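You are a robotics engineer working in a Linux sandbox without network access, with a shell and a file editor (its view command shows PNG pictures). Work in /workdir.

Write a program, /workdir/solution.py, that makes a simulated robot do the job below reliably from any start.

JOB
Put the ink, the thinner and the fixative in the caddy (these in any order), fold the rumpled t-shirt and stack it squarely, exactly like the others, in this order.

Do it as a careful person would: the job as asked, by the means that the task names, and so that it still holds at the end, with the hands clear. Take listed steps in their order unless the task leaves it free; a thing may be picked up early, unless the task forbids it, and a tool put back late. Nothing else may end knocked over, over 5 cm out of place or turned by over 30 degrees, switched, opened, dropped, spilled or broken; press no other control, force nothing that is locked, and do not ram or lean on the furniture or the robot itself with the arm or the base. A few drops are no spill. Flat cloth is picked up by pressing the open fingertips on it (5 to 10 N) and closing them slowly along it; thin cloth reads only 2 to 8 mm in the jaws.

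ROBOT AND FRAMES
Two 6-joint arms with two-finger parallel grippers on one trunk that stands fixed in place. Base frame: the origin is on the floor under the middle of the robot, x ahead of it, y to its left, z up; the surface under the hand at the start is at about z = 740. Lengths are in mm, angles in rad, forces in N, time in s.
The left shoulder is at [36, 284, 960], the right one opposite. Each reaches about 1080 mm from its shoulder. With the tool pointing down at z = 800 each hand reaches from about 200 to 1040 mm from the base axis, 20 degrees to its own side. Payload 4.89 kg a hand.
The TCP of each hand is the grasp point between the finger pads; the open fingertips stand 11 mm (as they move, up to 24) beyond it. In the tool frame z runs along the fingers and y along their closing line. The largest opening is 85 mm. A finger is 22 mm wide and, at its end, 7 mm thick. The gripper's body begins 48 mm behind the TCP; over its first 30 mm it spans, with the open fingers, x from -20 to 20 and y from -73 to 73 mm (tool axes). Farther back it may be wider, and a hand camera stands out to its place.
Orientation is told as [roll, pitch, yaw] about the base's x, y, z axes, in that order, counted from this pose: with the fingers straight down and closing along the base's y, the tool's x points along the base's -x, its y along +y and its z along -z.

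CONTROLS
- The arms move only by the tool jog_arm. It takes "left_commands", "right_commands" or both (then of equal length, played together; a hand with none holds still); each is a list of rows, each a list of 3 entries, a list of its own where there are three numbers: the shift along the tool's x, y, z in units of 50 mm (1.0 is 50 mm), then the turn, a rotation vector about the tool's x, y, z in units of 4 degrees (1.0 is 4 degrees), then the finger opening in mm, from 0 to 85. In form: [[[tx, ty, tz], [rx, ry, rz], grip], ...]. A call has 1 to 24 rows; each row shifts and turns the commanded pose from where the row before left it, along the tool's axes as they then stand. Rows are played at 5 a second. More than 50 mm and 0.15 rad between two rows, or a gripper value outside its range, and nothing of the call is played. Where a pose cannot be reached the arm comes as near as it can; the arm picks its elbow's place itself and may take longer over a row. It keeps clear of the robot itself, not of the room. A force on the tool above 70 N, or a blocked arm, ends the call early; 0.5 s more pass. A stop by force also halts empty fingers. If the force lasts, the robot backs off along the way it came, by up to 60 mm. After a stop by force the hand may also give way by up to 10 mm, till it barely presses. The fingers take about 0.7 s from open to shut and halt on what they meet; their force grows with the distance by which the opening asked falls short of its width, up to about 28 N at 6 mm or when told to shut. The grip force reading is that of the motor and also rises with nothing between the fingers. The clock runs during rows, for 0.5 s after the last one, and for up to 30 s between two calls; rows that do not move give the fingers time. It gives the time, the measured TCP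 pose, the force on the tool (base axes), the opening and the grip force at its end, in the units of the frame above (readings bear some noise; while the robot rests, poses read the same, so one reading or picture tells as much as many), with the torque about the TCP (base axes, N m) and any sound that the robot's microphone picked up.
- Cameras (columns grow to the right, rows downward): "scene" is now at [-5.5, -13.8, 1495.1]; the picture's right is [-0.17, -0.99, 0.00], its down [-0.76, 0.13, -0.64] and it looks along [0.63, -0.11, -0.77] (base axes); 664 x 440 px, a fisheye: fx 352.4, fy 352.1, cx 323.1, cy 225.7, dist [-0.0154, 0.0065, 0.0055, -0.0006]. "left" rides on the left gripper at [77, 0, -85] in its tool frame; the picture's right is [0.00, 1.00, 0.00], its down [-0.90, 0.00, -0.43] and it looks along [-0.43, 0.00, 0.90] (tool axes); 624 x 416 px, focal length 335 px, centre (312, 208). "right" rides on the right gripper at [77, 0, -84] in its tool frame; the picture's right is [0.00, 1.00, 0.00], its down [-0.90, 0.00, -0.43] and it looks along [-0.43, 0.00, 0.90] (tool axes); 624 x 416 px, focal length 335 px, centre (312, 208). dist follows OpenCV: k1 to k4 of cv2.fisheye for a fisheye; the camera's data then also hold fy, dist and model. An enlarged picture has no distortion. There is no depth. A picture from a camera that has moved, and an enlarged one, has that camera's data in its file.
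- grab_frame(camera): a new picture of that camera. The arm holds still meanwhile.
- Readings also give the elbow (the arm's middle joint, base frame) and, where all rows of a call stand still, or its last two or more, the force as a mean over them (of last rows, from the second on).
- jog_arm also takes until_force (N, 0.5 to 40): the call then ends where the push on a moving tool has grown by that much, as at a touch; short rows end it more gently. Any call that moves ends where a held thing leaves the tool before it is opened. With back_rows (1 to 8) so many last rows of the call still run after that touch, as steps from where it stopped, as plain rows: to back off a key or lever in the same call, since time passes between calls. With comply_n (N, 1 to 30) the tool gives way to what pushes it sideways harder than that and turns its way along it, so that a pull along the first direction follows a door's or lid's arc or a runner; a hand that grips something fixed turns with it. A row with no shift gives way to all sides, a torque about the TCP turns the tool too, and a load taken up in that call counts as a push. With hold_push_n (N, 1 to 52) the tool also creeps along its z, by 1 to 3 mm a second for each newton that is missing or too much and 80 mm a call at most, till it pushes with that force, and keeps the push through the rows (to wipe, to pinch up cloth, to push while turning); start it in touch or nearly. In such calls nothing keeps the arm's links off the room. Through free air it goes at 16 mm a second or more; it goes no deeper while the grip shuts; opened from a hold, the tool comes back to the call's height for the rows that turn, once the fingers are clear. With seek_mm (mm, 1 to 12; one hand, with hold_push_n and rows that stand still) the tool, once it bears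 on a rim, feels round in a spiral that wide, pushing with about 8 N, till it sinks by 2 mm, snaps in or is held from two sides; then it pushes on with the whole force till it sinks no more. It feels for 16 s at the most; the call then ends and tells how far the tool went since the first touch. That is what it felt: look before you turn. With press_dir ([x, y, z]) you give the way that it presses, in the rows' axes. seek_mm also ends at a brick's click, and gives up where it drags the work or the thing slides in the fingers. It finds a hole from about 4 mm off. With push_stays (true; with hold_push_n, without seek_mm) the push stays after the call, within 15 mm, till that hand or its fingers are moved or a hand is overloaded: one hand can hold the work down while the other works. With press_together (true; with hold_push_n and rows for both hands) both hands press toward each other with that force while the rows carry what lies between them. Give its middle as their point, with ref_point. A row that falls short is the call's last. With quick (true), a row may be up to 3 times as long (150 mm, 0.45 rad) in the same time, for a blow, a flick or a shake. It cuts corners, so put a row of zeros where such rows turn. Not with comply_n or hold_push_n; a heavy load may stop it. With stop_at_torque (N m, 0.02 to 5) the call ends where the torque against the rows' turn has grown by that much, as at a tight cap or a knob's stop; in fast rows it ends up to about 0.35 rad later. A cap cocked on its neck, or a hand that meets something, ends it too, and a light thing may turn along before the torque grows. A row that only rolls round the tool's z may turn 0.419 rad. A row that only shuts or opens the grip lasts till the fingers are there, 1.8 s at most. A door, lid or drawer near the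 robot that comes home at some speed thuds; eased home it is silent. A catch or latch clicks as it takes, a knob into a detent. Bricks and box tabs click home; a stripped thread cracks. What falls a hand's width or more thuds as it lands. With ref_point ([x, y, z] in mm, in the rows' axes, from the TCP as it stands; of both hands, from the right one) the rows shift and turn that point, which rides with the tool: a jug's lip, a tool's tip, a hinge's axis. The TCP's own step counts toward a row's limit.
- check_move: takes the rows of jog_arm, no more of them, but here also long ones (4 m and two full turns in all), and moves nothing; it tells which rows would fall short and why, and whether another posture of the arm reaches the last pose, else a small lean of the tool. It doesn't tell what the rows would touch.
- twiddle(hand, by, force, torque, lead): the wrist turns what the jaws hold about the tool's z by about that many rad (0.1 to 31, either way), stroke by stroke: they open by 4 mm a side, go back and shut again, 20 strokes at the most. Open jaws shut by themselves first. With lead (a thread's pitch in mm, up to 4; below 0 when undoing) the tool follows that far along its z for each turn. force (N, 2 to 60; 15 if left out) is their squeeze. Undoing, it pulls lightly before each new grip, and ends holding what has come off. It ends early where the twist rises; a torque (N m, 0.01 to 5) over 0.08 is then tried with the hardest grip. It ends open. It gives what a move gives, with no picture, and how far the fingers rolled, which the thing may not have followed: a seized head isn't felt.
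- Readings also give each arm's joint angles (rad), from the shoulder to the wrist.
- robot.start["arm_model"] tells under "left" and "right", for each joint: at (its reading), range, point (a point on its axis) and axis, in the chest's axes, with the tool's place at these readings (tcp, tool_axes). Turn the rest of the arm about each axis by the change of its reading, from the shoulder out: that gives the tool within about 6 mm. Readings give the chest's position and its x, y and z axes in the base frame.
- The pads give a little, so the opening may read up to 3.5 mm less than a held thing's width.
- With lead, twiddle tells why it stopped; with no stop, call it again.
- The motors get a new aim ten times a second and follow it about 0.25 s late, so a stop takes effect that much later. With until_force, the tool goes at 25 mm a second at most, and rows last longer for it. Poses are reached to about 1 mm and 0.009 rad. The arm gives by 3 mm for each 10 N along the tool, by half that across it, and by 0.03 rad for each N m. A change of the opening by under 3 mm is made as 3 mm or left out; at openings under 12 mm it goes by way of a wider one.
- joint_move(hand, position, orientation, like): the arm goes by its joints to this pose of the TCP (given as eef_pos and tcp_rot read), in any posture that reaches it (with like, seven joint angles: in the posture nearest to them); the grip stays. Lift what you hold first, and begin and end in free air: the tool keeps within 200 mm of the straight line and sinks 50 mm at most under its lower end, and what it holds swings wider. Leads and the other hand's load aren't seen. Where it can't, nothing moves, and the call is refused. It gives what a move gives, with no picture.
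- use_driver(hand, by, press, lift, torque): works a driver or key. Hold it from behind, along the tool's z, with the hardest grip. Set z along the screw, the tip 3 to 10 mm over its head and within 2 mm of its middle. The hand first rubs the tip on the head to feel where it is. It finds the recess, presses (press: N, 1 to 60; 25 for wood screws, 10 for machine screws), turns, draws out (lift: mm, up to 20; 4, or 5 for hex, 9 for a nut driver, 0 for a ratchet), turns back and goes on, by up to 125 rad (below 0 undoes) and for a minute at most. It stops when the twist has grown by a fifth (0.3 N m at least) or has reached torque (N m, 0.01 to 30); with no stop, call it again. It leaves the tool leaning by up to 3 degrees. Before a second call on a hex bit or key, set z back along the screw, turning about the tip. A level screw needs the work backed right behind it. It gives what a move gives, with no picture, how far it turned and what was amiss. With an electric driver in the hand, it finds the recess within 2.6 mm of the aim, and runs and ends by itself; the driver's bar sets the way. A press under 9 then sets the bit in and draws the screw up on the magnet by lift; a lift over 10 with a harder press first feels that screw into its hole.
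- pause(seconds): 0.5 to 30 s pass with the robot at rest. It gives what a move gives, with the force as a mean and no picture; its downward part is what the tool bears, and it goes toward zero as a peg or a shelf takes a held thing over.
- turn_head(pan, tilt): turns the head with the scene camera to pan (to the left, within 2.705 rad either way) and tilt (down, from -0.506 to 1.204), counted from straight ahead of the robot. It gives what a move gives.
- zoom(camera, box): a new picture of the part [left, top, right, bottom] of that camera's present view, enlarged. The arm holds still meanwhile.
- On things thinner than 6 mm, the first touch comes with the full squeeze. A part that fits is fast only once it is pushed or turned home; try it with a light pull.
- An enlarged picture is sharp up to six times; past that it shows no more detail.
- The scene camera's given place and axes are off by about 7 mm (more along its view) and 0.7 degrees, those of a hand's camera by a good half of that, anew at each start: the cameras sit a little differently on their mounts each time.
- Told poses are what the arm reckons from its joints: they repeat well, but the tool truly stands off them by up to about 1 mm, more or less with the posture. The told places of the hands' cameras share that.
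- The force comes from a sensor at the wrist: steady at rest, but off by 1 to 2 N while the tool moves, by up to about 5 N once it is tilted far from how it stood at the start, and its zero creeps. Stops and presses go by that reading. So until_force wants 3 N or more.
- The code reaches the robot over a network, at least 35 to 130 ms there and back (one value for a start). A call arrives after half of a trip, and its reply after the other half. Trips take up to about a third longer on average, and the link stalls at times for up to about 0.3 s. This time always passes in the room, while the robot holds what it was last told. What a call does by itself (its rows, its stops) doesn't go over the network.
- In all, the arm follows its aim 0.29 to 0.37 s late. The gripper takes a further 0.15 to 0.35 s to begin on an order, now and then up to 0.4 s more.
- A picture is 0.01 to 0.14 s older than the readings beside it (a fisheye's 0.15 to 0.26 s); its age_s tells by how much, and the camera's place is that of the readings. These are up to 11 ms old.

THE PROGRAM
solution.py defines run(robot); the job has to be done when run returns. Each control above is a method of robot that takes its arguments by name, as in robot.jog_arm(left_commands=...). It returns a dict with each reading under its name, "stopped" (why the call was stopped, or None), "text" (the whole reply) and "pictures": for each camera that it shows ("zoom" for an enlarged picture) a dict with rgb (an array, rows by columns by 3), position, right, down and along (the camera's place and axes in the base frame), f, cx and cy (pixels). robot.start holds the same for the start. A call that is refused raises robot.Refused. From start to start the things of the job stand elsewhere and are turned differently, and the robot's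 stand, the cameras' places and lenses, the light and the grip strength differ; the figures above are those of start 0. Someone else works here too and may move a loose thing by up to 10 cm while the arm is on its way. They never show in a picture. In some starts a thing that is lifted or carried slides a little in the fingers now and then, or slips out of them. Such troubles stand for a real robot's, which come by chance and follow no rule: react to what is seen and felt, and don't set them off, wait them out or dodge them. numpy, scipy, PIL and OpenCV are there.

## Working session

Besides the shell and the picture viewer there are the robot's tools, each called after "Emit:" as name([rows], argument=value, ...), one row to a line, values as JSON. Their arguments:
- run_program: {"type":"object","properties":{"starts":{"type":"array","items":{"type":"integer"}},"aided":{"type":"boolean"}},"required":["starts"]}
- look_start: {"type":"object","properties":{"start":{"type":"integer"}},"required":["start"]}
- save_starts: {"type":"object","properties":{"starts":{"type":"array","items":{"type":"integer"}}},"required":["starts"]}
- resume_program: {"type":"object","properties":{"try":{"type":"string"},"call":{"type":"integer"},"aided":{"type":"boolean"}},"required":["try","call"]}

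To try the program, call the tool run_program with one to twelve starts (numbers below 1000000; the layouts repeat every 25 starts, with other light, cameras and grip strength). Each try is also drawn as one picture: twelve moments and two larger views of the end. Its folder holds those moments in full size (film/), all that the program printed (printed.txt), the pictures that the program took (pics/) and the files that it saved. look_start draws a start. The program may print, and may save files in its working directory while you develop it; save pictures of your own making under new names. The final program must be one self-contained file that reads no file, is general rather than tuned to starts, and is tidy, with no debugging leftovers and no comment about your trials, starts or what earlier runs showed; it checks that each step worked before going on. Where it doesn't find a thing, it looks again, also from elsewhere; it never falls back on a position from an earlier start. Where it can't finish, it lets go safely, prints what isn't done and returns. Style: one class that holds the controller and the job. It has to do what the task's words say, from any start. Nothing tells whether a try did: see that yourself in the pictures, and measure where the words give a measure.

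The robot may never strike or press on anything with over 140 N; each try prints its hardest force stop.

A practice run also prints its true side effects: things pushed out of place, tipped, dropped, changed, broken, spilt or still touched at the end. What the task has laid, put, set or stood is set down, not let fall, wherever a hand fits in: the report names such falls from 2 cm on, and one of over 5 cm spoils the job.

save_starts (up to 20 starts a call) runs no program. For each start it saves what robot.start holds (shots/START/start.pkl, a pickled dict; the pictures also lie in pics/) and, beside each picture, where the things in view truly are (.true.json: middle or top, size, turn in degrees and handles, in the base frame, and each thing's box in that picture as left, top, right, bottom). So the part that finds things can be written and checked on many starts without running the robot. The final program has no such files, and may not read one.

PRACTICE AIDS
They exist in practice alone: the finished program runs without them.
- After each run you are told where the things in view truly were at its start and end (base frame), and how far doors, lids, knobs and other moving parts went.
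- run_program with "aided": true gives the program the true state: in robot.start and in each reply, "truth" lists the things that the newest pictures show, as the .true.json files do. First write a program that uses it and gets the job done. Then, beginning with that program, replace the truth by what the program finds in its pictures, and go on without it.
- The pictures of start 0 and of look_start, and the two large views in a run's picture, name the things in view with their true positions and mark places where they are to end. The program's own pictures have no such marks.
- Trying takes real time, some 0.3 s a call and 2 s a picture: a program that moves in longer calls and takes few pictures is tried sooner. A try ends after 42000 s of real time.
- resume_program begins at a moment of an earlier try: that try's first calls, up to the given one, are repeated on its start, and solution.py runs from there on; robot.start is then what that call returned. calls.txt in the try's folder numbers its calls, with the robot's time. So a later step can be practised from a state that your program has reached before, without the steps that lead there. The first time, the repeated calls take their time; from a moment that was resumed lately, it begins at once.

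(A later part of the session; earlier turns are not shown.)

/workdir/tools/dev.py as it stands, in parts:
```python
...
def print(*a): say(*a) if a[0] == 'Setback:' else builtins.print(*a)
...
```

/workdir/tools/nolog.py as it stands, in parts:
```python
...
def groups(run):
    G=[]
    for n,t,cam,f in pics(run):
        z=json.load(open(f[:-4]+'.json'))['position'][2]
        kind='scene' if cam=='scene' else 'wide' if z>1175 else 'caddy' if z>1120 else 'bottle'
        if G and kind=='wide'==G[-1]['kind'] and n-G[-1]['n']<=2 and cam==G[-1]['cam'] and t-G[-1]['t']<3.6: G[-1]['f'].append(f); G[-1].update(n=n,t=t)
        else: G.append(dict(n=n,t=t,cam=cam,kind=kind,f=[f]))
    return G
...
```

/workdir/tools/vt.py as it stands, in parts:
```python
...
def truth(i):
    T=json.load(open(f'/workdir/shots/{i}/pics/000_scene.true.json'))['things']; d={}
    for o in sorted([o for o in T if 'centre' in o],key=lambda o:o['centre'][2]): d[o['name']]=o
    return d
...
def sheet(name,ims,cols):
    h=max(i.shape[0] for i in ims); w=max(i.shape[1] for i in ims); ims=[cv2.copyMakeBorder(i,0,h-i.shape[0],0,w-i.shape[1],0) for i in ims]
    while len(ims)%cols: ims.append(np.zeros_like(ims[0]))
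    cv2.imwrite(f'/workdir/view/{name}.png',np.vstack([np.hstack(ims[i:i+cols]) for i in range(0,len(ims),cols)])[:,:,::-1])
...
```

```bash
cd /workdir; cat src/2_vision.py
```

```text
    # ---------------------------------------------------------------- seeing

    @staticmethod
    def project(picture, points):
        """Columns and rows at which points show in a picture, and their depth."""
        rays = np.asarray(points, np.float32) - np.float32(picture["position"])
        x, y, depth = (rays @ np.float32(picture[axis]) for axis in ("right", "down", "along"))
        if picture.get("model") == "fisheye":
            off_axis = np.maximum(np.hypot(x, y), 1e-3)
            angle = np.arctan2(off_axis, depth)
            scale = angle * np.polyval([*picture["dist"][::-1], 1], angle ** 2) / off_axis
        else:
            scale = 1 / np.maximum(depth, 1)
        columns = picture["cx"] + picture["f"] * x * scale
        rows = picture["cy"] + picture.get("fy", picture["f"]) * y * scale
        return np.float32(columns), np.float32(rows), depth

    def picture(self, camera):
        """A new picture, white-balanced, with a mask of where no arm or held thing is in the way."""
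        picture = dict(self.robot.grab_frame(camera=camera)["pictures"][camera])
        free = np.ones(picture["rgb"].shape[:2], np.uint8)
        if camera in SIDE:
            free[185 if self.opening[camera] == 0 else 232:] = 0
        for hand in SIDE.keys() - {camera}:
            balls = self.body(hand, self.where(hand))[30:]
            for column, row, depth, radius in zip(*self.project(picture, balls[:, :3]), balls[:, 3]):
                if depth > 100:
                    cv2.circle(free, (int(column), int(row)), int(picture["f"] * (radius + 12) / depth), 0, -1)
        rgb = np.float32(picture["rgb"])
        samples = rgb[free > 0][::5] + 1
        picture["rgb"] = rgb / np.median(samples / samples.mean(1, keepdims=True), axis=0)
        picture["free"] = free
        return picture

    def top_view(self, pictures, z, without=()):
        """The plane at height z on GRID: in each cell the darkest sight of it, which sheds glare and parallax."""
        view, seen = np.zeros(GRID.shape[:2] + (3,), np.float32), np.zeros(GRID.shape[:2], bool)
        for picture in pictures:
            free = picture["free"].copy()
            for frame, (half_length, half_width), top in (self.boxes[name] for name in without):
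                corners = [[*place(frame, a * (half_length + 8), b * (half_width + 8)), height]
                           for a in (-1, 1) for b in (-1, 1) for height in (TABLE, top)]
                columns, rows, depth = self.project(picture, corners)
                if depth.min() > 20:
                    cv2.fillConvexPoly(free, cv2.convexHull(np.int32(np.stack([columns, rows], 1))), 0)
            columns, rows, _ = self.project(picture, np.dstack([GRID, np.full(seen.shape, z)]))
            rgb = cv2.remap(picture["rgb"], columns, rows, cv2.INTER_LINEAR, borderMode=cv2.BORDER_REPLICATE)
            shown = cv2.remap(free, columns, rows, cv2.INTER_NEAREST) > 0
            taken = shown & (~seen | (rgb.max(2) < view.max(2)))
            view[taken] = rgb[taken]
            seen |= shown
        return view, seen

    def overview(self, pan=-0.05):
        """A picture from the head, with the arms drawn back."""
        self.travel({})
        self.state = self.robot.turn_head(pan=pan, tilt=0.9)
        return [self.picture("scene")]

    def survey(self, centre, height, offsets, hand=None):
        """Pictures from a hand's camera at a height over the table, at offsets across the arm's direction."""
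        hand = hand or min(SIDE, key=lambda hand: length(centre - BASE[hand]))
        outward = unit(centre - BASE[hand])
        across = -SIDE[hand] * left_of(outward)
        centre = BASE[hand] + outward * np.clip(length(centre - BASE[hand]), 330, 940)
        opening = 60 if self.opening[hand] else 0
        pictures = []
        for offset in offsets:
            pose = self.pose(centre + across * (offset + 77), TABLE + height - 109, bearing(across), opening)
            pose[:2] -= max(50 - self.wall_room(self.body(hand, self.fit(hand, pose))), 0) * self.table[1]
            self.travel({hand: pose})
            pictures.append(self.picture(hand))
        return pictures

    @staticmethod
    def coloured(view, hues, saturation=0.55):
        hue, purity, value = cv2.split(cv2.cvtColor(cv2.GaussianBlur(view, (0, 0), 0.7), cv2.COLOR_RGB2HSV))
        return ((hue - hues[0]) % 360 <= hues[1] - hues[0]) & (purity > saturation) & (purity * value > 18)

    @staticmethod
    def patches(mask, least_area, join=0):
        """The mask's connected parts, largest first; parts closer than join count as one."""
        size = int(join / CELL) + 1
        labels, count = ndimage.label(cv2.dilate(np.uint8(mask), np.ones((size, size))))
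        areas = np.bincount(labels[mask], minlength=count + 1) * CELL ** 2
        return [mask & (labels == label) for label in np.argsort(-areas) if areas[label] >= least_area]

    @staticmethod
    def rectangle(points):
        """Centre and long axis, and half sizes, of the smallest rectangle around the points."""
        centre, sizes, angle = cv2.minAreaRect(np.float32(points))
        return (np.array(centre), way(angle + 90 * (sizes[1] > sizes[0]))), np.sort(sizes)[::-1] / 2

    @staticmethod
    def morph(mask, operation, size):
        disc = cv2.getStructuringElement(cv2.MORPH_ELLIPSE, (int(size / CELL) | 1,) * 2)
        return cv2.morphologyEx(np.uint8(mask), operation, disc) > 0

    def white(self, view, seen):
        """Where white cloth shows in one picture: what is parted from the smooth table by an edge, and is lighter."""
        def filled(image, known):
            return image[tuple(ndimage.distance_transform_edt(~known, return_distances=False, return_indices=True))]

        value = np.log(cv2.GaussianBlur(filled(view.max(2), seen), (0, 0), 0.7) + 8)
        soft = cv2.GaussianBlur(value, (0, 0), 0.9)
        smooth = cv2.morphologyEx(soft - cv2.GaussianBlur(soft, (0, 0), 3), cv2.MORPH_GRADIENT, np.ones((5, 5))) < 0.06
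        parts = self.patches(self.morph(seen & smooth, cv2.MORPH_OPEN, 10), 3000)
        if not parts:
            return seen
        contrasts = []
        for part in parts:
            ring = seen & self.morph(part, cv2.MORPH_DILATE, 50) & ~self.morph(part, cv2.MORPH_DILATE, 24)
            contrasts.append(np.percentile((soft - filled(soft, part))[ring], [25, 75]) if ring.any() else (0, 0))
        darker, lighter = np.transpose(contrasts)
        bare = np.any(np.array(parts)[(lighter >= min(0.25, lighter.max())) | (darker > -0.08)], axis=0)
        lift = value - cv2.GaussianBlur(filled(soft, bare), (0, 0), 6)
        seeds = np.int32(bare)
        seeds[~self.morph(bare, cv2.MORPH_DILATE, 18) & (lift > 0.1) & ~self.coloured(view, (0, 360), 0.2)] = 2
        grey = np.uint8(np.clip((value - 3) * 98, 0, 255))
        mask = self.morph(seen & (cv2.watershed(cv2.merge([grey] * 3), seeds) != 1), cv2.MORPH_OPEN, 12)
        return ndimage.binary_fill_holes(self.morph(mask, cv2.MORPH_CLOSE, 16))

    def find_print(self, view, seen):
        """The frame of a shirt's print, a sun over a sea: its axis points to the collar."""
        sun, sea = (seen & self.coloured(view, hues, 0.3) for hues in ((320, 385), (208, 250)))
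        both = np.minimum(*(cv2.blur(np.float32(part), (55, 55)) for part in (sun, sea))) * (55 * CELL) ** 2
        if both.max() < 1300:
            return None
        centre = GRID[both > 0.9 * both.max()].mean(0)
        near = length(GRID - centre) < 85
        sun, sea = (GRID[self.patches(part & near, 0, join=6)[0]] for part in (sun, sea))
        return (sun.mean(0) + sea.mean(0)) / 2, unit(sun.mean(0) - sea.mean(0))

    def find_pile(self, pictures, z):
        """The pile's frame (its axis points to the collar), its half sizes and the middle of its print."""
        view, seen = self.top_view(pictures, z)
        motif = self.find_print(view, seen)
        if motif is None:
            return None
        value, distance = cv2.GaussianBlur(view.max(2), (0, 0), 0.8), length(GRID - motif[0])
        cloth, around = (np.median(value[seen & (distance > a) & (distance < b)]) for a, b in ((60, 85), (150, 220)))
        white = seen & (distance < 260) & ((value > 0.4 * cloth + 0.6 * around) | (distance < 70))
        white = cv2.morphologyEx(np.uint8(ndimage.binary_fill_holes(white)), cv2.MORPH_OPEN, np.ones((5, 5))) > 0
        points = next((GRID[part] for part in self.patches(white, 20000) if part[distance < 10].any()), None)
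        if points is None:
            return None
        axis = self.rectangle(points)[0][1]
        axis = way(bearing(motif[1]) + wrap(bearing(axis) - bearing(motif[1]), 90))
        low, high = np.percentile(local((motif[0], axis), points), [0.5, 99.5], axis=1)
        return (place((motif[0], axis), *(low + high) / 2), axis), (high - low) / 2, motif[0]

    def collar_offset(self, before, now):
        """How far the collar of a shirt on the pile lies beyond and to the left of the collar under it.

        The prints of both are matched in two pictures from the head. None if the hands hide most of the upper one.
        """
        def tints(view):
            return view / (view.sum(-1, keepdims=True) + 40)

        def misfit(move):
            along, across = local(shifted(pile, *move), points)
            rows, columns = np.float32((place(pile, along[:, None], across[:, None]) - GRID[0, 0]) / CELL).T
            return length(cv2.remap(under, columns[None], rows[None], cv2.INTER_LINEAR) - upper).mean()

        pile = self.pile[0]
        under = tints(self.top_view([before], TABLE + 41)[0])
        view = self.top_view([dict(now, free=np.ones_like(now["free"]))], TABLE + 65)[0]
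        shown = self.coloured(view, (215, 425), 0.35) & (view.max(2) > 70) & (self.off_box(self.boxes["pile"], GRID) < 0)
        points, upper = GRID[shown], tints(view[shown])
        if len(points) * CELL ** 2 < 3600:
            return None
        match = optimize.minimize(misfit, (15, 0, 0), method="Powell")
        along, across, turn = match.x
        return (along - 15, across + 100 * np.sin(np.radians(turn))) if match.fun < 0.06 else None

    @staticmethod
    def profile(image, frame, stations, lanes):
        """An image on GRID, read at stations along a frame (rows) and lanes across it (columns)."""
        points = place(frame, stations[:, None, None], lanes[:, None])
        return ndimage.map_coordinates(image, np.moveaxis((points - GRID[0, 0]) / CELL, -1, 0), order=1)

    def find_table(self, pictures):
        """The table's frame, from the corner beside the pile where two wood-coloured edges meet, toward the wall."""
        view, seen = self.top_view(pictures, TABLE)
        warmth = (view[..., 0] - view[..., 2]) / (view.max(2) + 10) * seen
        (centre, axis), half, _ = self.boxes["pile"]

        def edge(inward, turns, inset, lanes):
            stations = np.arange(-inset - 170, -inset + 15, CELL)
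            frames = [(centre, way(bearing(inward) + turn)) for turn in turns]
            lines = np.array([self.profile(warmth, frame, stations, lanes).mean(1) for frame in frames])
            lines -= ndimage.median_filter(lines, (1, 15))
            turn, station = np.unravel_index(lines.argmax(), lines.shape)
            return frames[turn][1], stations[station]

        back, front = edge(axis, np.arange(-20, 20.1, 0.5), half[0], np.arange(-50, 500, 5.0))
        leftward, right = edge(left_of(back), np.arange(-3, 3.1, 0.25), half[1], np.arange(-600, 100, 5.0))
        self.table = centre + front * back + right * leftward, -left_of(leftward)

    def on_table(self):
        along, across = local(self.table, GRID)
        return (along > 6) & (along < TABLE_DEPTH - 20) & (across > 8) & (across < 1150)

    def find_caddy(self, pictures):
        """The boxes of the caddy and of the row of bottles that it is to hold, or None."""
        view, seen = self.top_view(pictures, TABLE + 30)
        blue = self.morph(seen & self.on_table() & self.coloured(view, CADDY_HUES, 0.38), cv2.MORPH_OPEN, 4)
        for part in self.patches(blue, 1200, join=40):
            frame, half = self.rectangle(GRID[part])
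            if 62 < half[0] < 110 and 25 < half[1] < 70:
                return {"caddy": (frame, np.array([81.0, 39.0]), TABLE + 40),
                        "bottles": (frame, np.array([74.0, 22.0]), TABLE + 80)}
        return None

    def find_bottles(self, pictures, stowed=False):
        """For each bottle outside the caddy, or in it: its frame (toward the cap, if it lies) and its half length."""
        view, seen = self.top_view(pictures, TABLE + 38)
        free = seen & self.on_table() & (self.off_box(self.boxes["pile"], GRID) > -25)
        found = {}
        for name, hues in BOTTLE_HUES.items():
            specks, _ = ndimage.label(free & self.coloured(view, hues, 0.36), np.ones((3, 3)))
            sizes = np.bincount(specks.ravel()) * CELL ** 2
            vivid, shapes = self.coloured(view, hues, 0.5), []
            for part in self.patches((specks > 0) & (sizes[specks] > 40), 100, join=24):
                (centre, axis), half = self.rectangle(GRID[part])
                inside = self.off_box(self.boxes["caddy"], centre) < -4
                if 7 < half[1] < 26 and half[0] < 50 and vivid[part].sum() > 3 and inside == stowed:
                    shapes.append(((centre, axis if (GRID[part].mean(0) - centre) @ axis > 0 else -axis), half[0]))
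            if shapes:
                found[name] = min(shapes, key=lambda shape: length(shape[0][0] - self.boxes["caddy"][0][0]))
        return found

    def find_cloth(self, pictures, z):
        """Takes the largest white thing beside the pile for the shirt; tells whether all of it was in sight."""
        votes, sights = np.zeros((2,) + GRID.shape[:2], int)
        for picture in pictures:
            view, seen = self.top_view([picture], z, without=self.boxes)
            seen &= self.on_table()
            if seen.any():
                window = ndimage.find_objects(np.uint8(seen))[0]
                votes[window] += seen[window] & self.white(view[window], seen[window])
                sights += seen
        parts = self.patches(self.morph(ndimage.binary_fill_holes(2 * votes > sights), cv2.MORPH_OPEN, 8), 5000)
        if not parts:
            self.cloth_centre = None
            return False
        self.take_cloth(parts[0])
        view, seen = self.top_view(pictures, z)
        inside = self.morph(parts[0], cv2.MORPH_ERODE, 10)
        self.print_area = (inside & self.coloured(view, (208, 420), 0.35)).sum() * CELL ** 2
        return (self.morph(parts[0], cv2.MORPH_DILATE, 10) & ~seen).sum() < 20

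    def take_cloth(self, mask):
        contour = max(cv2.findContours(np.uint8(mask), cv2.RETR_EXTERNAL, cv2.CHAIN_APPROX_NONE)[0], key=len)[:, 0]
        self.outline = GRID[contour[:, 1], contour[:, 0]]
        self.cloth = GRID[mask]
        self.cloth_tree = cKDTree(self.cloth)
        self.cloth_centre = self.cloth.mean(0)

    def on_cloth(self, points):
        return self.cloth_tree.query(points, distance_upper_bound=CELL)[0] < CELL
```

```bash
cd /workdir; cat tools/vt.py | head -60; cat runs/019_start247/printed.txt | head -30; python3 - <<'E'
exec(open('/workdir/tools/nolog.py').read())
G=groups('019_start247')
print([(g['n'],int(g['t']),g['kind'][0:2],g['cam'][0]) for g in G])
E
```

```text
"""offline harness: builds Job from src and feeds it stored pictures"""
import sys,glob,json,time,numpy as np,cv2
sys.path.insert(0,'/workdir/tools'); from cam import load,loadpic
np.set_printoptions(suppress=True,precision=1,linewidth=200)
exec(''.join(open(f).read() for f in sorted(glob.glob('/workdir/src/[0-9]*.py'))))
class R:
    class Refused(Exception): pass
    def __init__(s,start): s.start=start; s.next=None
    def grab_frame(s,camera): return {'pictures':{camera:s.next or s.start['pictures'][camera]}}
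def truth(i):
    T=json.load(open(f'/workdir/shots/{i}/pics/000_scene.true.json'))['things']; d={}
    for o in sorted([o for o in T if 'centre' in o],key=lambda o:o['centre'][2]): d[o['name']]=o
    return d
def px(p): return (int((p[1]-GRID[0,0,1])/CELL),int((p[0]-GRID[0,0,0])/CELL))
def poly(im,P,c,closed=True): cv2.polylines(im,[np.int32([px(p) for p in P])],closed,c,1)
def boxpts(b): return [place(b[0],a*b[1][0],c*b[1][1]) for a,c in((1,1),(1,-1),(-1,-1),(-1,1))]
def crop(im,x0,x1,y0,y1,s=1,tag=''):
    a,b=px((x0,y0)),px((x1,y1)); im=cv2.copyMakeBorder(im,200,200,200,200,0); im=np.ascontiguousarray(im[a[1]+200:b[1]+200,a[0]+200:b[0]+200][::-1,::-1])
    im=cv2.resize(im,None,fx=s,fy=s,interpolation=cv2.INTER_AREA if s<1 else cv2.INTER_LINEAR); cv2.putText(im,str(tag),(3,12),0,.45,(255,255,0)); return im
def sheet(name,ims,cols):
    h=max(i.shape[0] for i in ims); w=max(i.shape[1] for i in ims); ims=[cv2.copyMakeBorder(i,0,h-i.shape[0],0,w-i.shape[1],0) for i in ims]
    while len(ims)%cols: ims.append(np.zeros_like(ims[0]))
    cv2.imwrite(f'/workdir/view/{name}.png',np.vstack([np.hstack(ims[i:i+cols]) for i in range(0,len(ims),cols)])[:,:,::-1])
u8=lambda v:np.ascontiguousarray(np.uint8(np.clip(v,0,255)))
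import re
def runpics(run,pat):
    """(call no, file) of the pictures whose log line matches"""
    L=[l for l in open(f'/workdir/runs/{run}/log.txt') if ' PIC ' in l]; F=[f for f in sorted(glob.glob(f'/workdir/runs/{run}/pics/*.png')) if '/000_' not in f]
    return [(int(l.split()[0]),f) for l,f in zip(L,F) if re.search(pat,l)]
def getpic(j,f,op=60):
    cam=f.split('_')[-1][:-4]; j.robot.next=loadpic(f); j.opening[cam]=op; j.where=lambda h:REST[h]
    return j.picture(cam)
def setup(run):
    st=int(run.split('start')[1]); j=Job(R(load(st%25))); p=[getpic(j,runpics(run,'overview')[0][1])]; pile=j.find_pile(p,TABLE+35)
    j.boxes['pile']=pile[0],pile[1]+8,TABLE+45; j.find_table(p); j.boxes.update(j.find_caddy(p)); j.table0=j.table
    L=looks(run,'pile')
    if L:
        P=[getpic(j,f) for f in L[0][1]]; j.pile=pile=j.find_pile(P,777); j.boxes['pile']=pile[0],pile[1]+8,TABLE+45; j.find_table(P)
    C=runpics(run,'measure_caddy')[-2:]; c=C and j.find_caddy([getpic(j,f) for n,f in C])
    if c: j.boxes.update(c)
    return j,truth(st%25)
def looks(run,what='cloth'):
    """[(call no, files)] of the hand-camera picture groups that find_cloth (or find_pile) got"""
    F=[f for f in sorted(glob.glob(f'/workdir/runs/{run}/pics/*.png')) if '/000_' not in f]; k=0; cur=[]; out=[]; n=0
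    for l in open(f'/workdir/runs/{run}/log.txt'):
        if ' PIC ' in l:
            if 'survey' in l: cur.append(F[k]); n=int(l.split()[0])
            else: cur=[]
            k+=1
        elif l.startswith('   '):
            if l.startswith('   '+what+' ') and cur: out.append((n,cur))
            cur=[]
    return out
Setback at 35 s: the fixative is not where it was seen.
Setback at 75 s: the fixative is not where it was seen.
Setback at 88 s: the fixative is not where it was seen.
Setback at 100 s: the fixative is not where it was seen.
Setback at 112 s: the fixative is not where it was seen.
Setback at 125 s: the fixative is not where it was seen.
Setback at 138 s: the fixative is not where it was seen.
Setback at 150 s: the fixative is not where it was seen.
Setback at 162 s: the fixative is not where it was seen.
Setback at 174 s: the fixative is not where it was seen.
Not done: the bottles are not all in the caddy (a bottle stays outside).
[(3, 3, 'sc', 's'), (5, 7, 'ca', 'r'), (7, 8, 'bo', 'r'), (19, 28, 'sc', 's'), (21, 31, 'ca', 'r'), (23, 35, 'bo', 'l'), (26, 40, 'sc', 's'), (28, 43, 'ca', 'r'), (30, 46, 'bo', 'r'), (42, 67, 'sc', 's'), (44, 71, 'ca', 'r'), (46, 75, 'bo', 'l'), (49, 80, 'sc', 's'), (51, 84, 'ca', 'r'), (53, 88, 'bo', 'l'), (56, 93, 'sc', 's'), (58, 96, 'ca', 'r'), (60, 100, 'bo', 'l'), (63, 105, 'sc', 's'), (65, 108, 'ca', 'r'), (67, 112, 'bo', 'l'), (70, 117, 'sc', 's'), (72, 121, 'ca', 'r'), (74, 124, 'bo', 'l'), (77, 130, 'sc', 's'), (79, 133, 'ca', 'r'), (81, 137, 'bo', 'l'), (84, 142, 'sc', 's'), (86, 145, 'ca', 'r'), (88, 149, 'bo', 'l'), (91, 155, 'sc', 's'), (93, 158, 'ca', 'r'), (95, 162, 'bo', 'l'), (98, 167, 'sc', 's'), (100, 170, 'ca', 'r'), (102, 174, 'bo', 'l'), (106, 180, 'wi', 'r'), (109, 185, 'sc', 's'), (113, 190, 'wi',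 'r'), (129, 233, 'wi', 'l'), (144, 264, 'wi', 'l'), (157, 288, 'wi', 'l'), (170, 307, 'wi', 'l'), (183, 327, 'wi', 'l'), (195, 351, 'wi', 'l'), (199, 356, 'wi', 'r'), (202, 360, 'sc', 's'), (210, 381, 'sc', 's'), (212, 387, 'sc', 's'), (218, 395, 'wi', 'r'), (221, 399, 'sc', 's'), (223, 403, 'ca', 'r'), (225, 407, 'bo', 'l'), (238, 438, 'sc', 's'), (240, 441, 'ca', 'r'), (242, 444, 'bo', 'l'), (254, 466, 'sc', 's'), (256, 470, 'ca', 'r'), (264, 481, 'wi', 'l'), (268, 488, 'wi', 'l'), (272, 495, 'wi', 'l'), (275, 500, 'sc', 's'), (277, 504, 'ca', 'r')]
```

```bash
cd /workdir; cat src/1_motion.py
```

```text
"""Puts three bottles in a caddy, then folds a rumpled t-shirt and stacks it on the pile of folded ones.

Lengths are in mm, angles in degrees.
A pose is [x, y, z, lean x, lean y, yaw, opening]: where the shut fingertips are, which way and how far the fingers
lean off the vertical, and their turn. A track is a list of poses; tracks of the two hands are played in step.
A frame is (origin, axis) on the table; a point in it is (along the axis, to the left of it).
A box is (frame, half sizes, height of its top).
"""
import itertools

import cv2
import numpy as np
from scipy import ndimage, optimize
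from scipy.spatial import cKDTree
from scipy.spatial.transform import Rotation

TABLE, TABLE_DEPTH, HOVER = 740.0, 797.0, 870.0
SIDE = {"left": 1, "right": -1}
BASE = {hand: np.array([60.0, 420.0 * side]) for hand, side in SIDE.items()}
REST = {"left": np.array([430.0, 560, 1080, 0, 0, -60, 36]), "right": np.array([430.0, -450, 1080, 0, 0, 60, 36])}
DOWN = np.diag([-1.0, 1.0, -1.0])
UP = np.array([0.0, 0.0, 1.0])
FINGERTIP = 24.0

CELL = 2.0
GRID = np.stack(np.meshgrid(np.arange(100, 1400, CELL), np.arange(-750, 950, CELL), indexing="ij"), -1)
BOTTLE_HUES = {"ink": (315, 368), "thinner": (36, 66), "fixative": (216, 250)}
CADDY_HUES = (180, 213)
PANS = (-0.05, -0.4, 0.35)
NARROW, WIDE = (-150, 0), (-300, -110, 80)
BOTTLE_GRIP = TABLE + 36
TIME_LIMIT = 800.0
STACK_TOLERANCE = 24.0
ROLLS = (35, 18, 0)

# Half of the flat shirt, from the collar to the hem, and the size that it is folded to.
SHIRT = np.array([(0, 55), (30, 100), (60, 145), (112, 230), (185, 195), (230, 156), (445, 156)], float)
FOLDED_LENGTH, FOLDED_HALF_WIDTH = 219.0, 89.0
# Parts of a side to fold it by: how far from the collar, how closely to keep to that, and the cloth that the crease takes.
SLEEVE, SEAM, CORNER, STRAY_CORNER = (125, 0.35, 23), (355, 2.0, 14), (500, 1.0, 16), (500, 0.3, 0)


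def way(angle):
    return np.stack([np.cos(np.radians(angle)), np.sin(np.radians(angle))], -1)


def bearing(vector):
    return np.degrees(np.arctan2(vector[..., 1], vector[..., 0]))


def length(vector):
    return np.linalg.norm(vector, axis=-1)


def unit(vector):
    return vector / max(length(vector), 1e-9)


def left_of(vector):
    return np.stack([-vector[..., 1], vector[..., 0]], -1)


def wrap(angle, period=360):
    return (angle + period / 2) % period - period / 2


def place(frame, along, across=0.0):
    return frame[0] + along * frame[1] + across * left_of(frame[1])


def shifted(frame, along, across, turn):
    return place(frame, along, across), way(bearing(frame[1]) + turn)


def local(frame, points):
    return (points - frame[0]) @ frame[1], (points - frame[0]) @ left_of(frame[1])


class Job:
    """The two-arm controller and the job. A step that fails raises RuntimeError and is taken up again by its caller."""

    def __init__(self, robot):
        self.robot = robot
        self.state = robot.start
        self.setbacks = (RuntimeError, ValueError, robot.Refused)
        self.opening = {hand: 85.0 for hand in SIDE}
        self.boxes = {}
        self.table = self.pile = None
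        self.cloth = self.outline = self.cloth_tree = self.cloth_centre = None
        self.print_area = 0.0

    # ---------------------------------------------------------------- the arms

    @staticmethod
    def pose(point, z, yaw, opening, lean=(0.0, 0.0)):
        return np.array([point[0], point[1], z, lean[0], lean[1], yaw, opening], float)

    @staticmethod
    def altered(pose, z=None, opening=None):
        return np.array([*pose[:2], pose[2] if z is None else z, *pose[3:6], pose[6] if opening is None else opening])

    @staticmethod
    def axes(pose):
        """The tool's axes, as columns."""
        lean = cv2.Rodrigues(np.radians([pose[4], -pose[3], 0.0]))[0]
        return lean @ cv2.Rodrigues(np.radians([0.0, 0.0, pose[5]]))[0] @ DOWN

    def backed(self, pose):
        """The pose drawn back along its fingers, to above all things on the table."""
        fingers = self.axes(pose)[:, 2]
        return pose + np.append(fingers * max(HOVER - pose[2], 0) / fingers[2], np.zeros(4))

    def where(self, hand):
        """The measured pose, with its yaw counted the way the wrist is wound."""
        axes = Rotation.from_euler("xyz", self.state[hand + "_tcp_rot"]).as_matrix() @ DOWN
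        tip = np.array(self.state[hand + "_eef_pos"]) + FINGERTIP * axes[:, 2]
        lean = unit(axes[:2, 2]) * np.degrees(np.arccos(min(-axes[2, 2], 1.0)))
        turn = self.axes(self.pose(tip, 0, 0, 0, lean)).T @ axes
        joints = np.degrees(self.state[hand + "_joint angles"])
        wound = SIDE[hand] * (joints[6] - joints[0])
        return self.pose(tip, tip[2], wound + wrap(-bearing(turn[:2, 0]) - wound), self.opening[hand], lean)

    def posture(self, hand, pose):
        """The tool's axes, the arm's forward direction, shoulder to forearm's end, and the wrist's roll."""
        axes = self.axes(pose)
        wrist = pose[:3] - (242 + FINGERTIP) * axes[:, 2] - [*BASE[hand], 960]
        heading = bearing(wrist) + SIDE[hand] * np.degrees(np.arcsin(134 / max(length(wrist[:2]), 140)))
        ahead = np.append(way(heading), 0)
        (x, y, z), (ax, ay, _) = axes[:, 2], ahead
        link = unit(np.array([-z * ax, -z * ay, x * ax + y * ay]))
        forearm_end = wrist - 100 * link
        roll = bearing(-(link @ axes))
        roll += 360 * np.round((pose[5] - heading - roll) / 360)
        return axes, ahead, np.array([forearm_end @ ahead, forearm_end[2]]), roll

    def fit(self, hand, pose):
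        """The pose with the extra lean that the arm needs to reach it, and a yaw that the wrist can give."""
        def strain(trial):
            forward, up = self.posture(hand, trial)[2]
            span = np.hypot(max(forward, 0), up)
            return span - np.clip(span, 160, 803)

        sign = np.sign(strain(pose))
        if sign:
            lean = self.pose((0, 0), 0, 0, 0, sign * way(bearing(pose[:2] - BASE[hand]) + 8 * SIDE[hand]))
            low, high = 0.0, 66.0
            for _ in range(8):
                middle = (low + high) / 2
                low, high = (middle, high) if sign * strain(pose + middle * lean) > 0 else (low, middle)
            pose = pose + high * lean
        roll = self.posture(hand, pose)[3]
        return pose - self.pose((0, 0), 0, roll - np.clip(roll, -168, 168), 0)

    def body(self, hand, pose):
        """Balls (x, y, z, radius) that cover the arm; the first thirty are the upper arm, the last ten the fingers."""
        axes, ahead, reach, _ = self.posture(hand, pose)
        x, y, z = axes.T
        span = np.clip(length(reach), 40, 816)
        raised = bearing(reach) + np.degrees(np.arccos((425 ** 2 + span ** 2 - 392 ** 2) / (850 * span)))
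        shoulder = np.append(BASE[hand], 960)
        elbow, forearm_end = (shoulder + a * ahead + b * UP for a, b in (425 * way(raised), reach))
        inward = -SIDE[hand] * np.append(left_of(ahead), 0)
        tcp = pose[:3] - FINGERTIP * z
        wrist = tcp - 242 * z
        links = [(shoulder + 136 * inward, shoulder + 136 * inward + 0.1 * (elbow - shoulder), 86),
                 (shoulder + 138 * inward, elbow + 138 * inward, 62),
                 (elbow + 80 * inward, elbow + 155 * inward - 0.1 * (elbow - shoulder), 96),
                 (elbow, forearm_end, 62), (forearm_end, forearm_end + 144 * inward, 50),
                 (forearm_end + 134 * inward, wrist, 48),
                 (wrist - 20 * z, tcp - 100 * z, 45), (tcp - 65 * z + 40 * y, tcp - 65 * z - 40 * y, 24),
                 (tcp - 95 * z + 60 * x, tcp - 95 * z + 85 * x, 25), (tcp - 110 * z - 30 * x, tcp - 110 * z - 50 * x, 22),
                 (tcp - 50 * z, tcp + 14 * z, 16)]
        ends = np.array([[[*a, radius], [*b, radius]] for a, b, radius in links])
        share = np.linspace(0, 1, 10)[:, None]
        return (ends[:, :1] * (1 - share) + ends[:, 1:] * share).reshape(-1, 4)

    @staticmethod
    def gap(first, second):
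        return (length(first[:, None, :3] - second[:, :3]) - first[:, None, 3] - second[:, 3]).min()

    @staticmethod
    def off_box(box, points):
        """Level distance from a box; below zero inside it."""
        along, across = np.abs(local(box[0], points)) - np.reshape(box[1], (2,) + (1,) * (np.ndim(points) - 1))
        return np.hypot(np.maximum(along, 0), np.maximum(across, 0)) + np.minimum(np.maximum(along, across), 0)

    def wall_room(self, body):
        """How far an arm keeps off the wall behind the table."""
        return TABLE_DEPTH - (local(self.table, body[:, :2])[0] + body[:, 3]).max() if self.table else np.inf

    def headroom(self, body):
        """How far an arm, its fingers aside, keeps off the wall, the table and the things on it."""
        balls = body[:-10]
        room = balls[:, 2] - TABLE
        for box in self.boxes.values():
            room = np.minimum(room, np.hypot(np.maximum(self.off_box(box, balls[:, :2]), 0),
                                             np.maximum(balls[:, 2] - box[2], 0)))
        return min((room - balls[:, 3]).min(), self.wall_room(body))

    def clearance(self, poses):
        """How far the arms keep off each other and off the wall."""
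        bodies = [self.body(hand, poses[hand]) for hand in SIDE]
        return min(self.gap(*bodies), *map(self.wall_room, bodies))

    def row(self, start, goal):
        before, after = self.axes(start), self.axes(goal)
        shift = goal[:3] - start[:3] - FINGERTIP * (after - before)[:, 2]
        return shift @ before, cv2.Rodrigues(before.T @ after)[0].ravel()

    def move(self, tracks, step=45.0, **options):
        """Leads the hands through their tracks; tells whether they got there."""
        now = {hand: self.where(hand) for hand in SIDE}
        rows, aims = {hand: [] for hand in tracks}, []
        least_gap = min(self.clearance(now) - 5, 0)
        for goals in zip(*tracks.values()):
            goals = {hand: self.fit(hand, goal) for hand, goal in zip(tracks, goals)}
            count, excess = 0, np.inf
            while excess > 1:
                count = max(count + 1, int(np.ceil(count * min(excess, 60))))
                if count > 150:
                    raise RuntimeError("no smooth way for the arm")
                legs = {hand: [now[hand]] + [self.fit(hand, pose) for pose in np.linspace(now[hand], goal, count + 1)[1:]]
                        for hand, goal in goals.items()}
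                steps = {hand: [self.row(a, b) for a, b in zip(leg, leg[1:])] for hand, leg in legs.items()}
                excess = max(max(length(shift) / step, length(turn) / 0.14)
                             for leg in steps.values() for shift, turn in leg)
            for index in range(count, 0, -2):
                if self.clearance({**now, **{hand: leg[index] for hand, leg in legs.items()}}) < least_gap:
                    raise RuntimeError("an arm would meet the other or the wall")
            aims += list(zip(*legs.values()))[1:]
            for hand, goal in goals.items():
                rows[hand] += [[(shift / 50).tolist(), (np.degrees(turn) / 4).tolist(), float(goal[6])]
                               for shift, turn in steps[hand]]
                now[hand] = legs[hand][-1]
        for first in range(0, len(aims), 24):
            self.play({hand: rows[hand][first:first + 24] for hand in rows}, **options)
            misses = [length(self.where(hand)[:3] - aim[:3]) for hand, aim in zip(rows, aims[:first + 24][-1])]
            if self.state["stopped"] or max(misses) > 20:
                return False
        return True

    def play(self, rows, **options):
        self.state = self.robot.jog_arm(**{hand + "_commands": rows[hand] for hand in rows}, **options)
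        self.opening.update({hand: rows[hand][-1][2] for hand in rows})

    def fingers(self, hands, opening, rows=1, **options):
        self.play({hand: [[[0, 0, 0], [0, 0, 0], float(opening)]] * rows for hand in hands}, **options)

    def width(self, hand):
        return self.state[hand + "_gripper_width"]

    def travel(self, goals):
        """Takes hands through the air to their goals, and the others to rest, by a route that keeps the arms apart."""
        now = {hand: self.where(hand) for hand in SIDE}
        low = {hand: [self.backed(pose)] for hand, pose in now.items() if pose[2] < HOVER - 15}
        if low:
            self.move(low)
            now = {hand: self.where(hand) for hand in SIDE}
        rest = {hand: self.altered(REST[hand], opening=self.opening[hand]) for hand in SIDE}
        goals = {hand: self.fit(hand, goal) for hand, goal in goals.items()}
        end = {**rest, **goals}

        def least_gap(route):
            return min(self.clearance({hand: self.fit(hand, a[hand] + share * (b[hand] - a[hand])) for hand in SIDE})
                       for a, b in zip([now] + route, route) for share in np.linspace(0.1, 1, 8))

        routes = [[end]] + [[{**now, hand: end[hand]}, end] for hand in SIDE]
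        routes += [[{**now, first: rest[first]}, {**end, first: rest[first]}, end] for first in SIDE] + [[rest, end]]
        enough = min(40, self.clearance(end) - 5, self.clearance(now) - 5)
        route = next((route for route in routes if least_gap(route) >= enough), None) or max(routes, key=least_gap)
        if not self.move({hand: [stage[hand] for stage in route] for hand in SIDE}):
            raise RuntimeError("an arm was stopped on its way")

    def choose(self, options, twists=(0,)):
        """Of several sets of tracks, each with the cameras on either side, the best one, and the room that it leaves."""
        best, best_score, best_room = None, -np.inf, None
        for tracks in options:
            choices = []
            for hand, track in tracks.items():
                unturned = self.posture(hand, self.fit(hand, self.pose(track[0], track[0][2], 0, 0, track[0][3:5])))[3]
                roll = wrap(track[0][5] + unturned, 180)
                turns = np.array([roll, roll - np.copysign(180, roll)]) - unturned - track[0][5]
                choices.append([self.rated(hand, track, turn, twist) for turn in turns for twist in twists])
            for chosen in itertools.product(*choices):
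                room = min(choice["room"] for choice in chosen)
                cost = sum(choice["cost"] for choice in chosen)
                if len(chosen) == 2 and min(room, 30) - cost > best_score:
                    room = min(room, *map(self.gap, chosen[0]["bodies"], chosen[1]["bodies"]))
                score = min(room, 30) + 5 * min(room - 8, 0) - cost
                if score > best_score:
                    best, best_score, best_room = dict(zip(tracks, (choice["track"] for choice in chosen))), score, room
            if best_score > 22:
                break
        return best, best_room

    def best_tracks(self, options, twists=(0,)):
        tracks, room = self.choose(options, twists)
        if room < 3:
            raise RuntimeError("no room for the hands")
        return tracks

    def rated(self, hand, track, turn, twist):
        """A track twisted so that both fingertips meet the table at its start, with its room and its drawbacks."""
        turned = np.array(track)
        for twist in twist + np.array(sorted(range(-90, 91, 5), key=abs)):
            turned[:, 5] = np.array(track)[:, 5] + turn + twist
            slope = abs(self.axes(self.fit(hand, turned[0]))[2, 1])
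            if slope < 0.09:
                break
        fitted = np.array([self.fit(hand, pose) for pose in turned])
        bodies = [self.body(hand, pose) for pose in (self.backed(fitted[0]), *fitted, self.backed(fitted[-1]))]
        unwound, lean = np.abs(fitted[:, 5] - turned[:, 5]), length(fitted[0, 3:5])
        cost = unwound[0] + 0.3 * unwound.max() + 0.01 * abs(turned[0, 5] - REST[hand][5]) + 0.15 * (abs(twist) + lean)
        room = min(*map(self.headroom, bodies), 5 * (62 - length(fitted[:, 3:5]).max()), 400 * (0.25 - slope))
        return {"track": list(turned), "bodies": bodies, "room": room, "cost": cost}

    def lean_needed(self, hand, points, z):
        """The lean with which a hand reaches these points at a height; large where it can't."""
        ranges = np.arange(600, 1101, 25.0)
        leans = [length(self.fit("left", self.pose(BASE["left"] + [r, 0], z, 0, 0))[3:5]) for r in ranges]
        distance = length(points - BASE[hand])
        return np.interp(distance, ranges, leans) + np.maximum(distance - 1050, 0) + np.maximum(280 - distance, 0)
```

```bash
cd /workdir; python3 - <<'E'
exec(open('/workdir/tools/nolog.py').read())
run='019_start247'; G=groups(run); D={g['n']:g for g in G}
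ims=[]
for n in (3,19,23,42,46,102,221,225,238,242,254,256,275,277):
    im=cv2.imread(D[n]['f'][0])[:,:,::-1].copy()
    if D[n]['kind']=='scene': im=cv2.resize(im[60:300,150:510],(468,312),interpolation=cv2.INTER_CUBIC)
    else: im=cv2.resize(im,(468,312),interpolation=cv2.INTER_AREA)
    cv2.putText(im,f"{n} {D[n]['t']:.0f}s {D[n]['kind']}",(3,14),0,.5,(255,255,0)); ims.append(im)
sheet('b247',ims,4)
print({k:(np.round(v['centre']),v.get('size')) for k,v in truth(22).items()})
E
sed -n 224,282p runs/019_start247/calls.txt | cut -c1-60 | tr '\n' ';'
```

```text
{'caddy': (array([568., -85., 757.]), [160.0, 75.0, 35.0]), 'painted t-shirt': (array([773., -53., 772.]), None), 'ink': (array([670., -42., 777.]), [30.0, 29.0, 74.0]), 'thinner': (array([395., 210., 777.]), [30.0, 29.0, 74.0]), 'fixative': (array([613., 183., 777.]), [30.0, 29.0, 74.0])}
224 407.6 s jog_arm;225 407.7 s grab_frame;226 414.3 s jog_arm;227 416.9 s jog_arm;228 418.2 s jog_arm;229 421.1 s jog_arm;230 423.2 s jog_arm;231 426.7 s jog_arm;232 427.7 s jog_arm;233 429.0 s jog_arm;234 430.3 s jog_arm;235 435.8 s jog_arm;236 437.1 s jog_arm;237 438.2 s turn_head;238 438.3 s grab_frame;239 441.2 s jog_arm;240 441.3 s grab_frame;241 444.3 s jog_arm;242 444.4 s grab_frame;243 446.1 s jog_arm;244 446.9 s jog_arm;245 449.8 s jog_arm;246 451.9 s jog_arm;247 454.6 s jog_arm;248 455.5 s jog_arm;249 458.2 s jog_arm;250 459.7 s jog_arm;251 461.0 s jog_arm;252 465.0 s jog_arm;253 466.1 s turn_head;254 466.2 s grab_frame;255 469.9 s jog_arm;256 470.0 s grab_frame;257 473.8 s jog_arm;258 473.9 s grab_frame;259 476.5 s jog_arm;260 476.6 s grab_frame;261 480.0 s jog_arm;262 480.1 s grab_frame;263 481.8 s jog_arm;264 481.9 s grab_frame;265 485.7 s jog_arm;266 485.8 s grab_frame;267 488.4 s jog_arm;268 488.5 s grab_frame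;269 492.8 s jog_arm;270 492.9 s grab_frame;271 495.4 s jog_arm;272 495.5 s grab_frame;273 499.4 s jog_arm;274 500.5 s turn_head;275 500.6 s grab_frame;276 504.3 s jog_arm;277 504.4 s grab_frame;278 508.4 s jog_arm;
```

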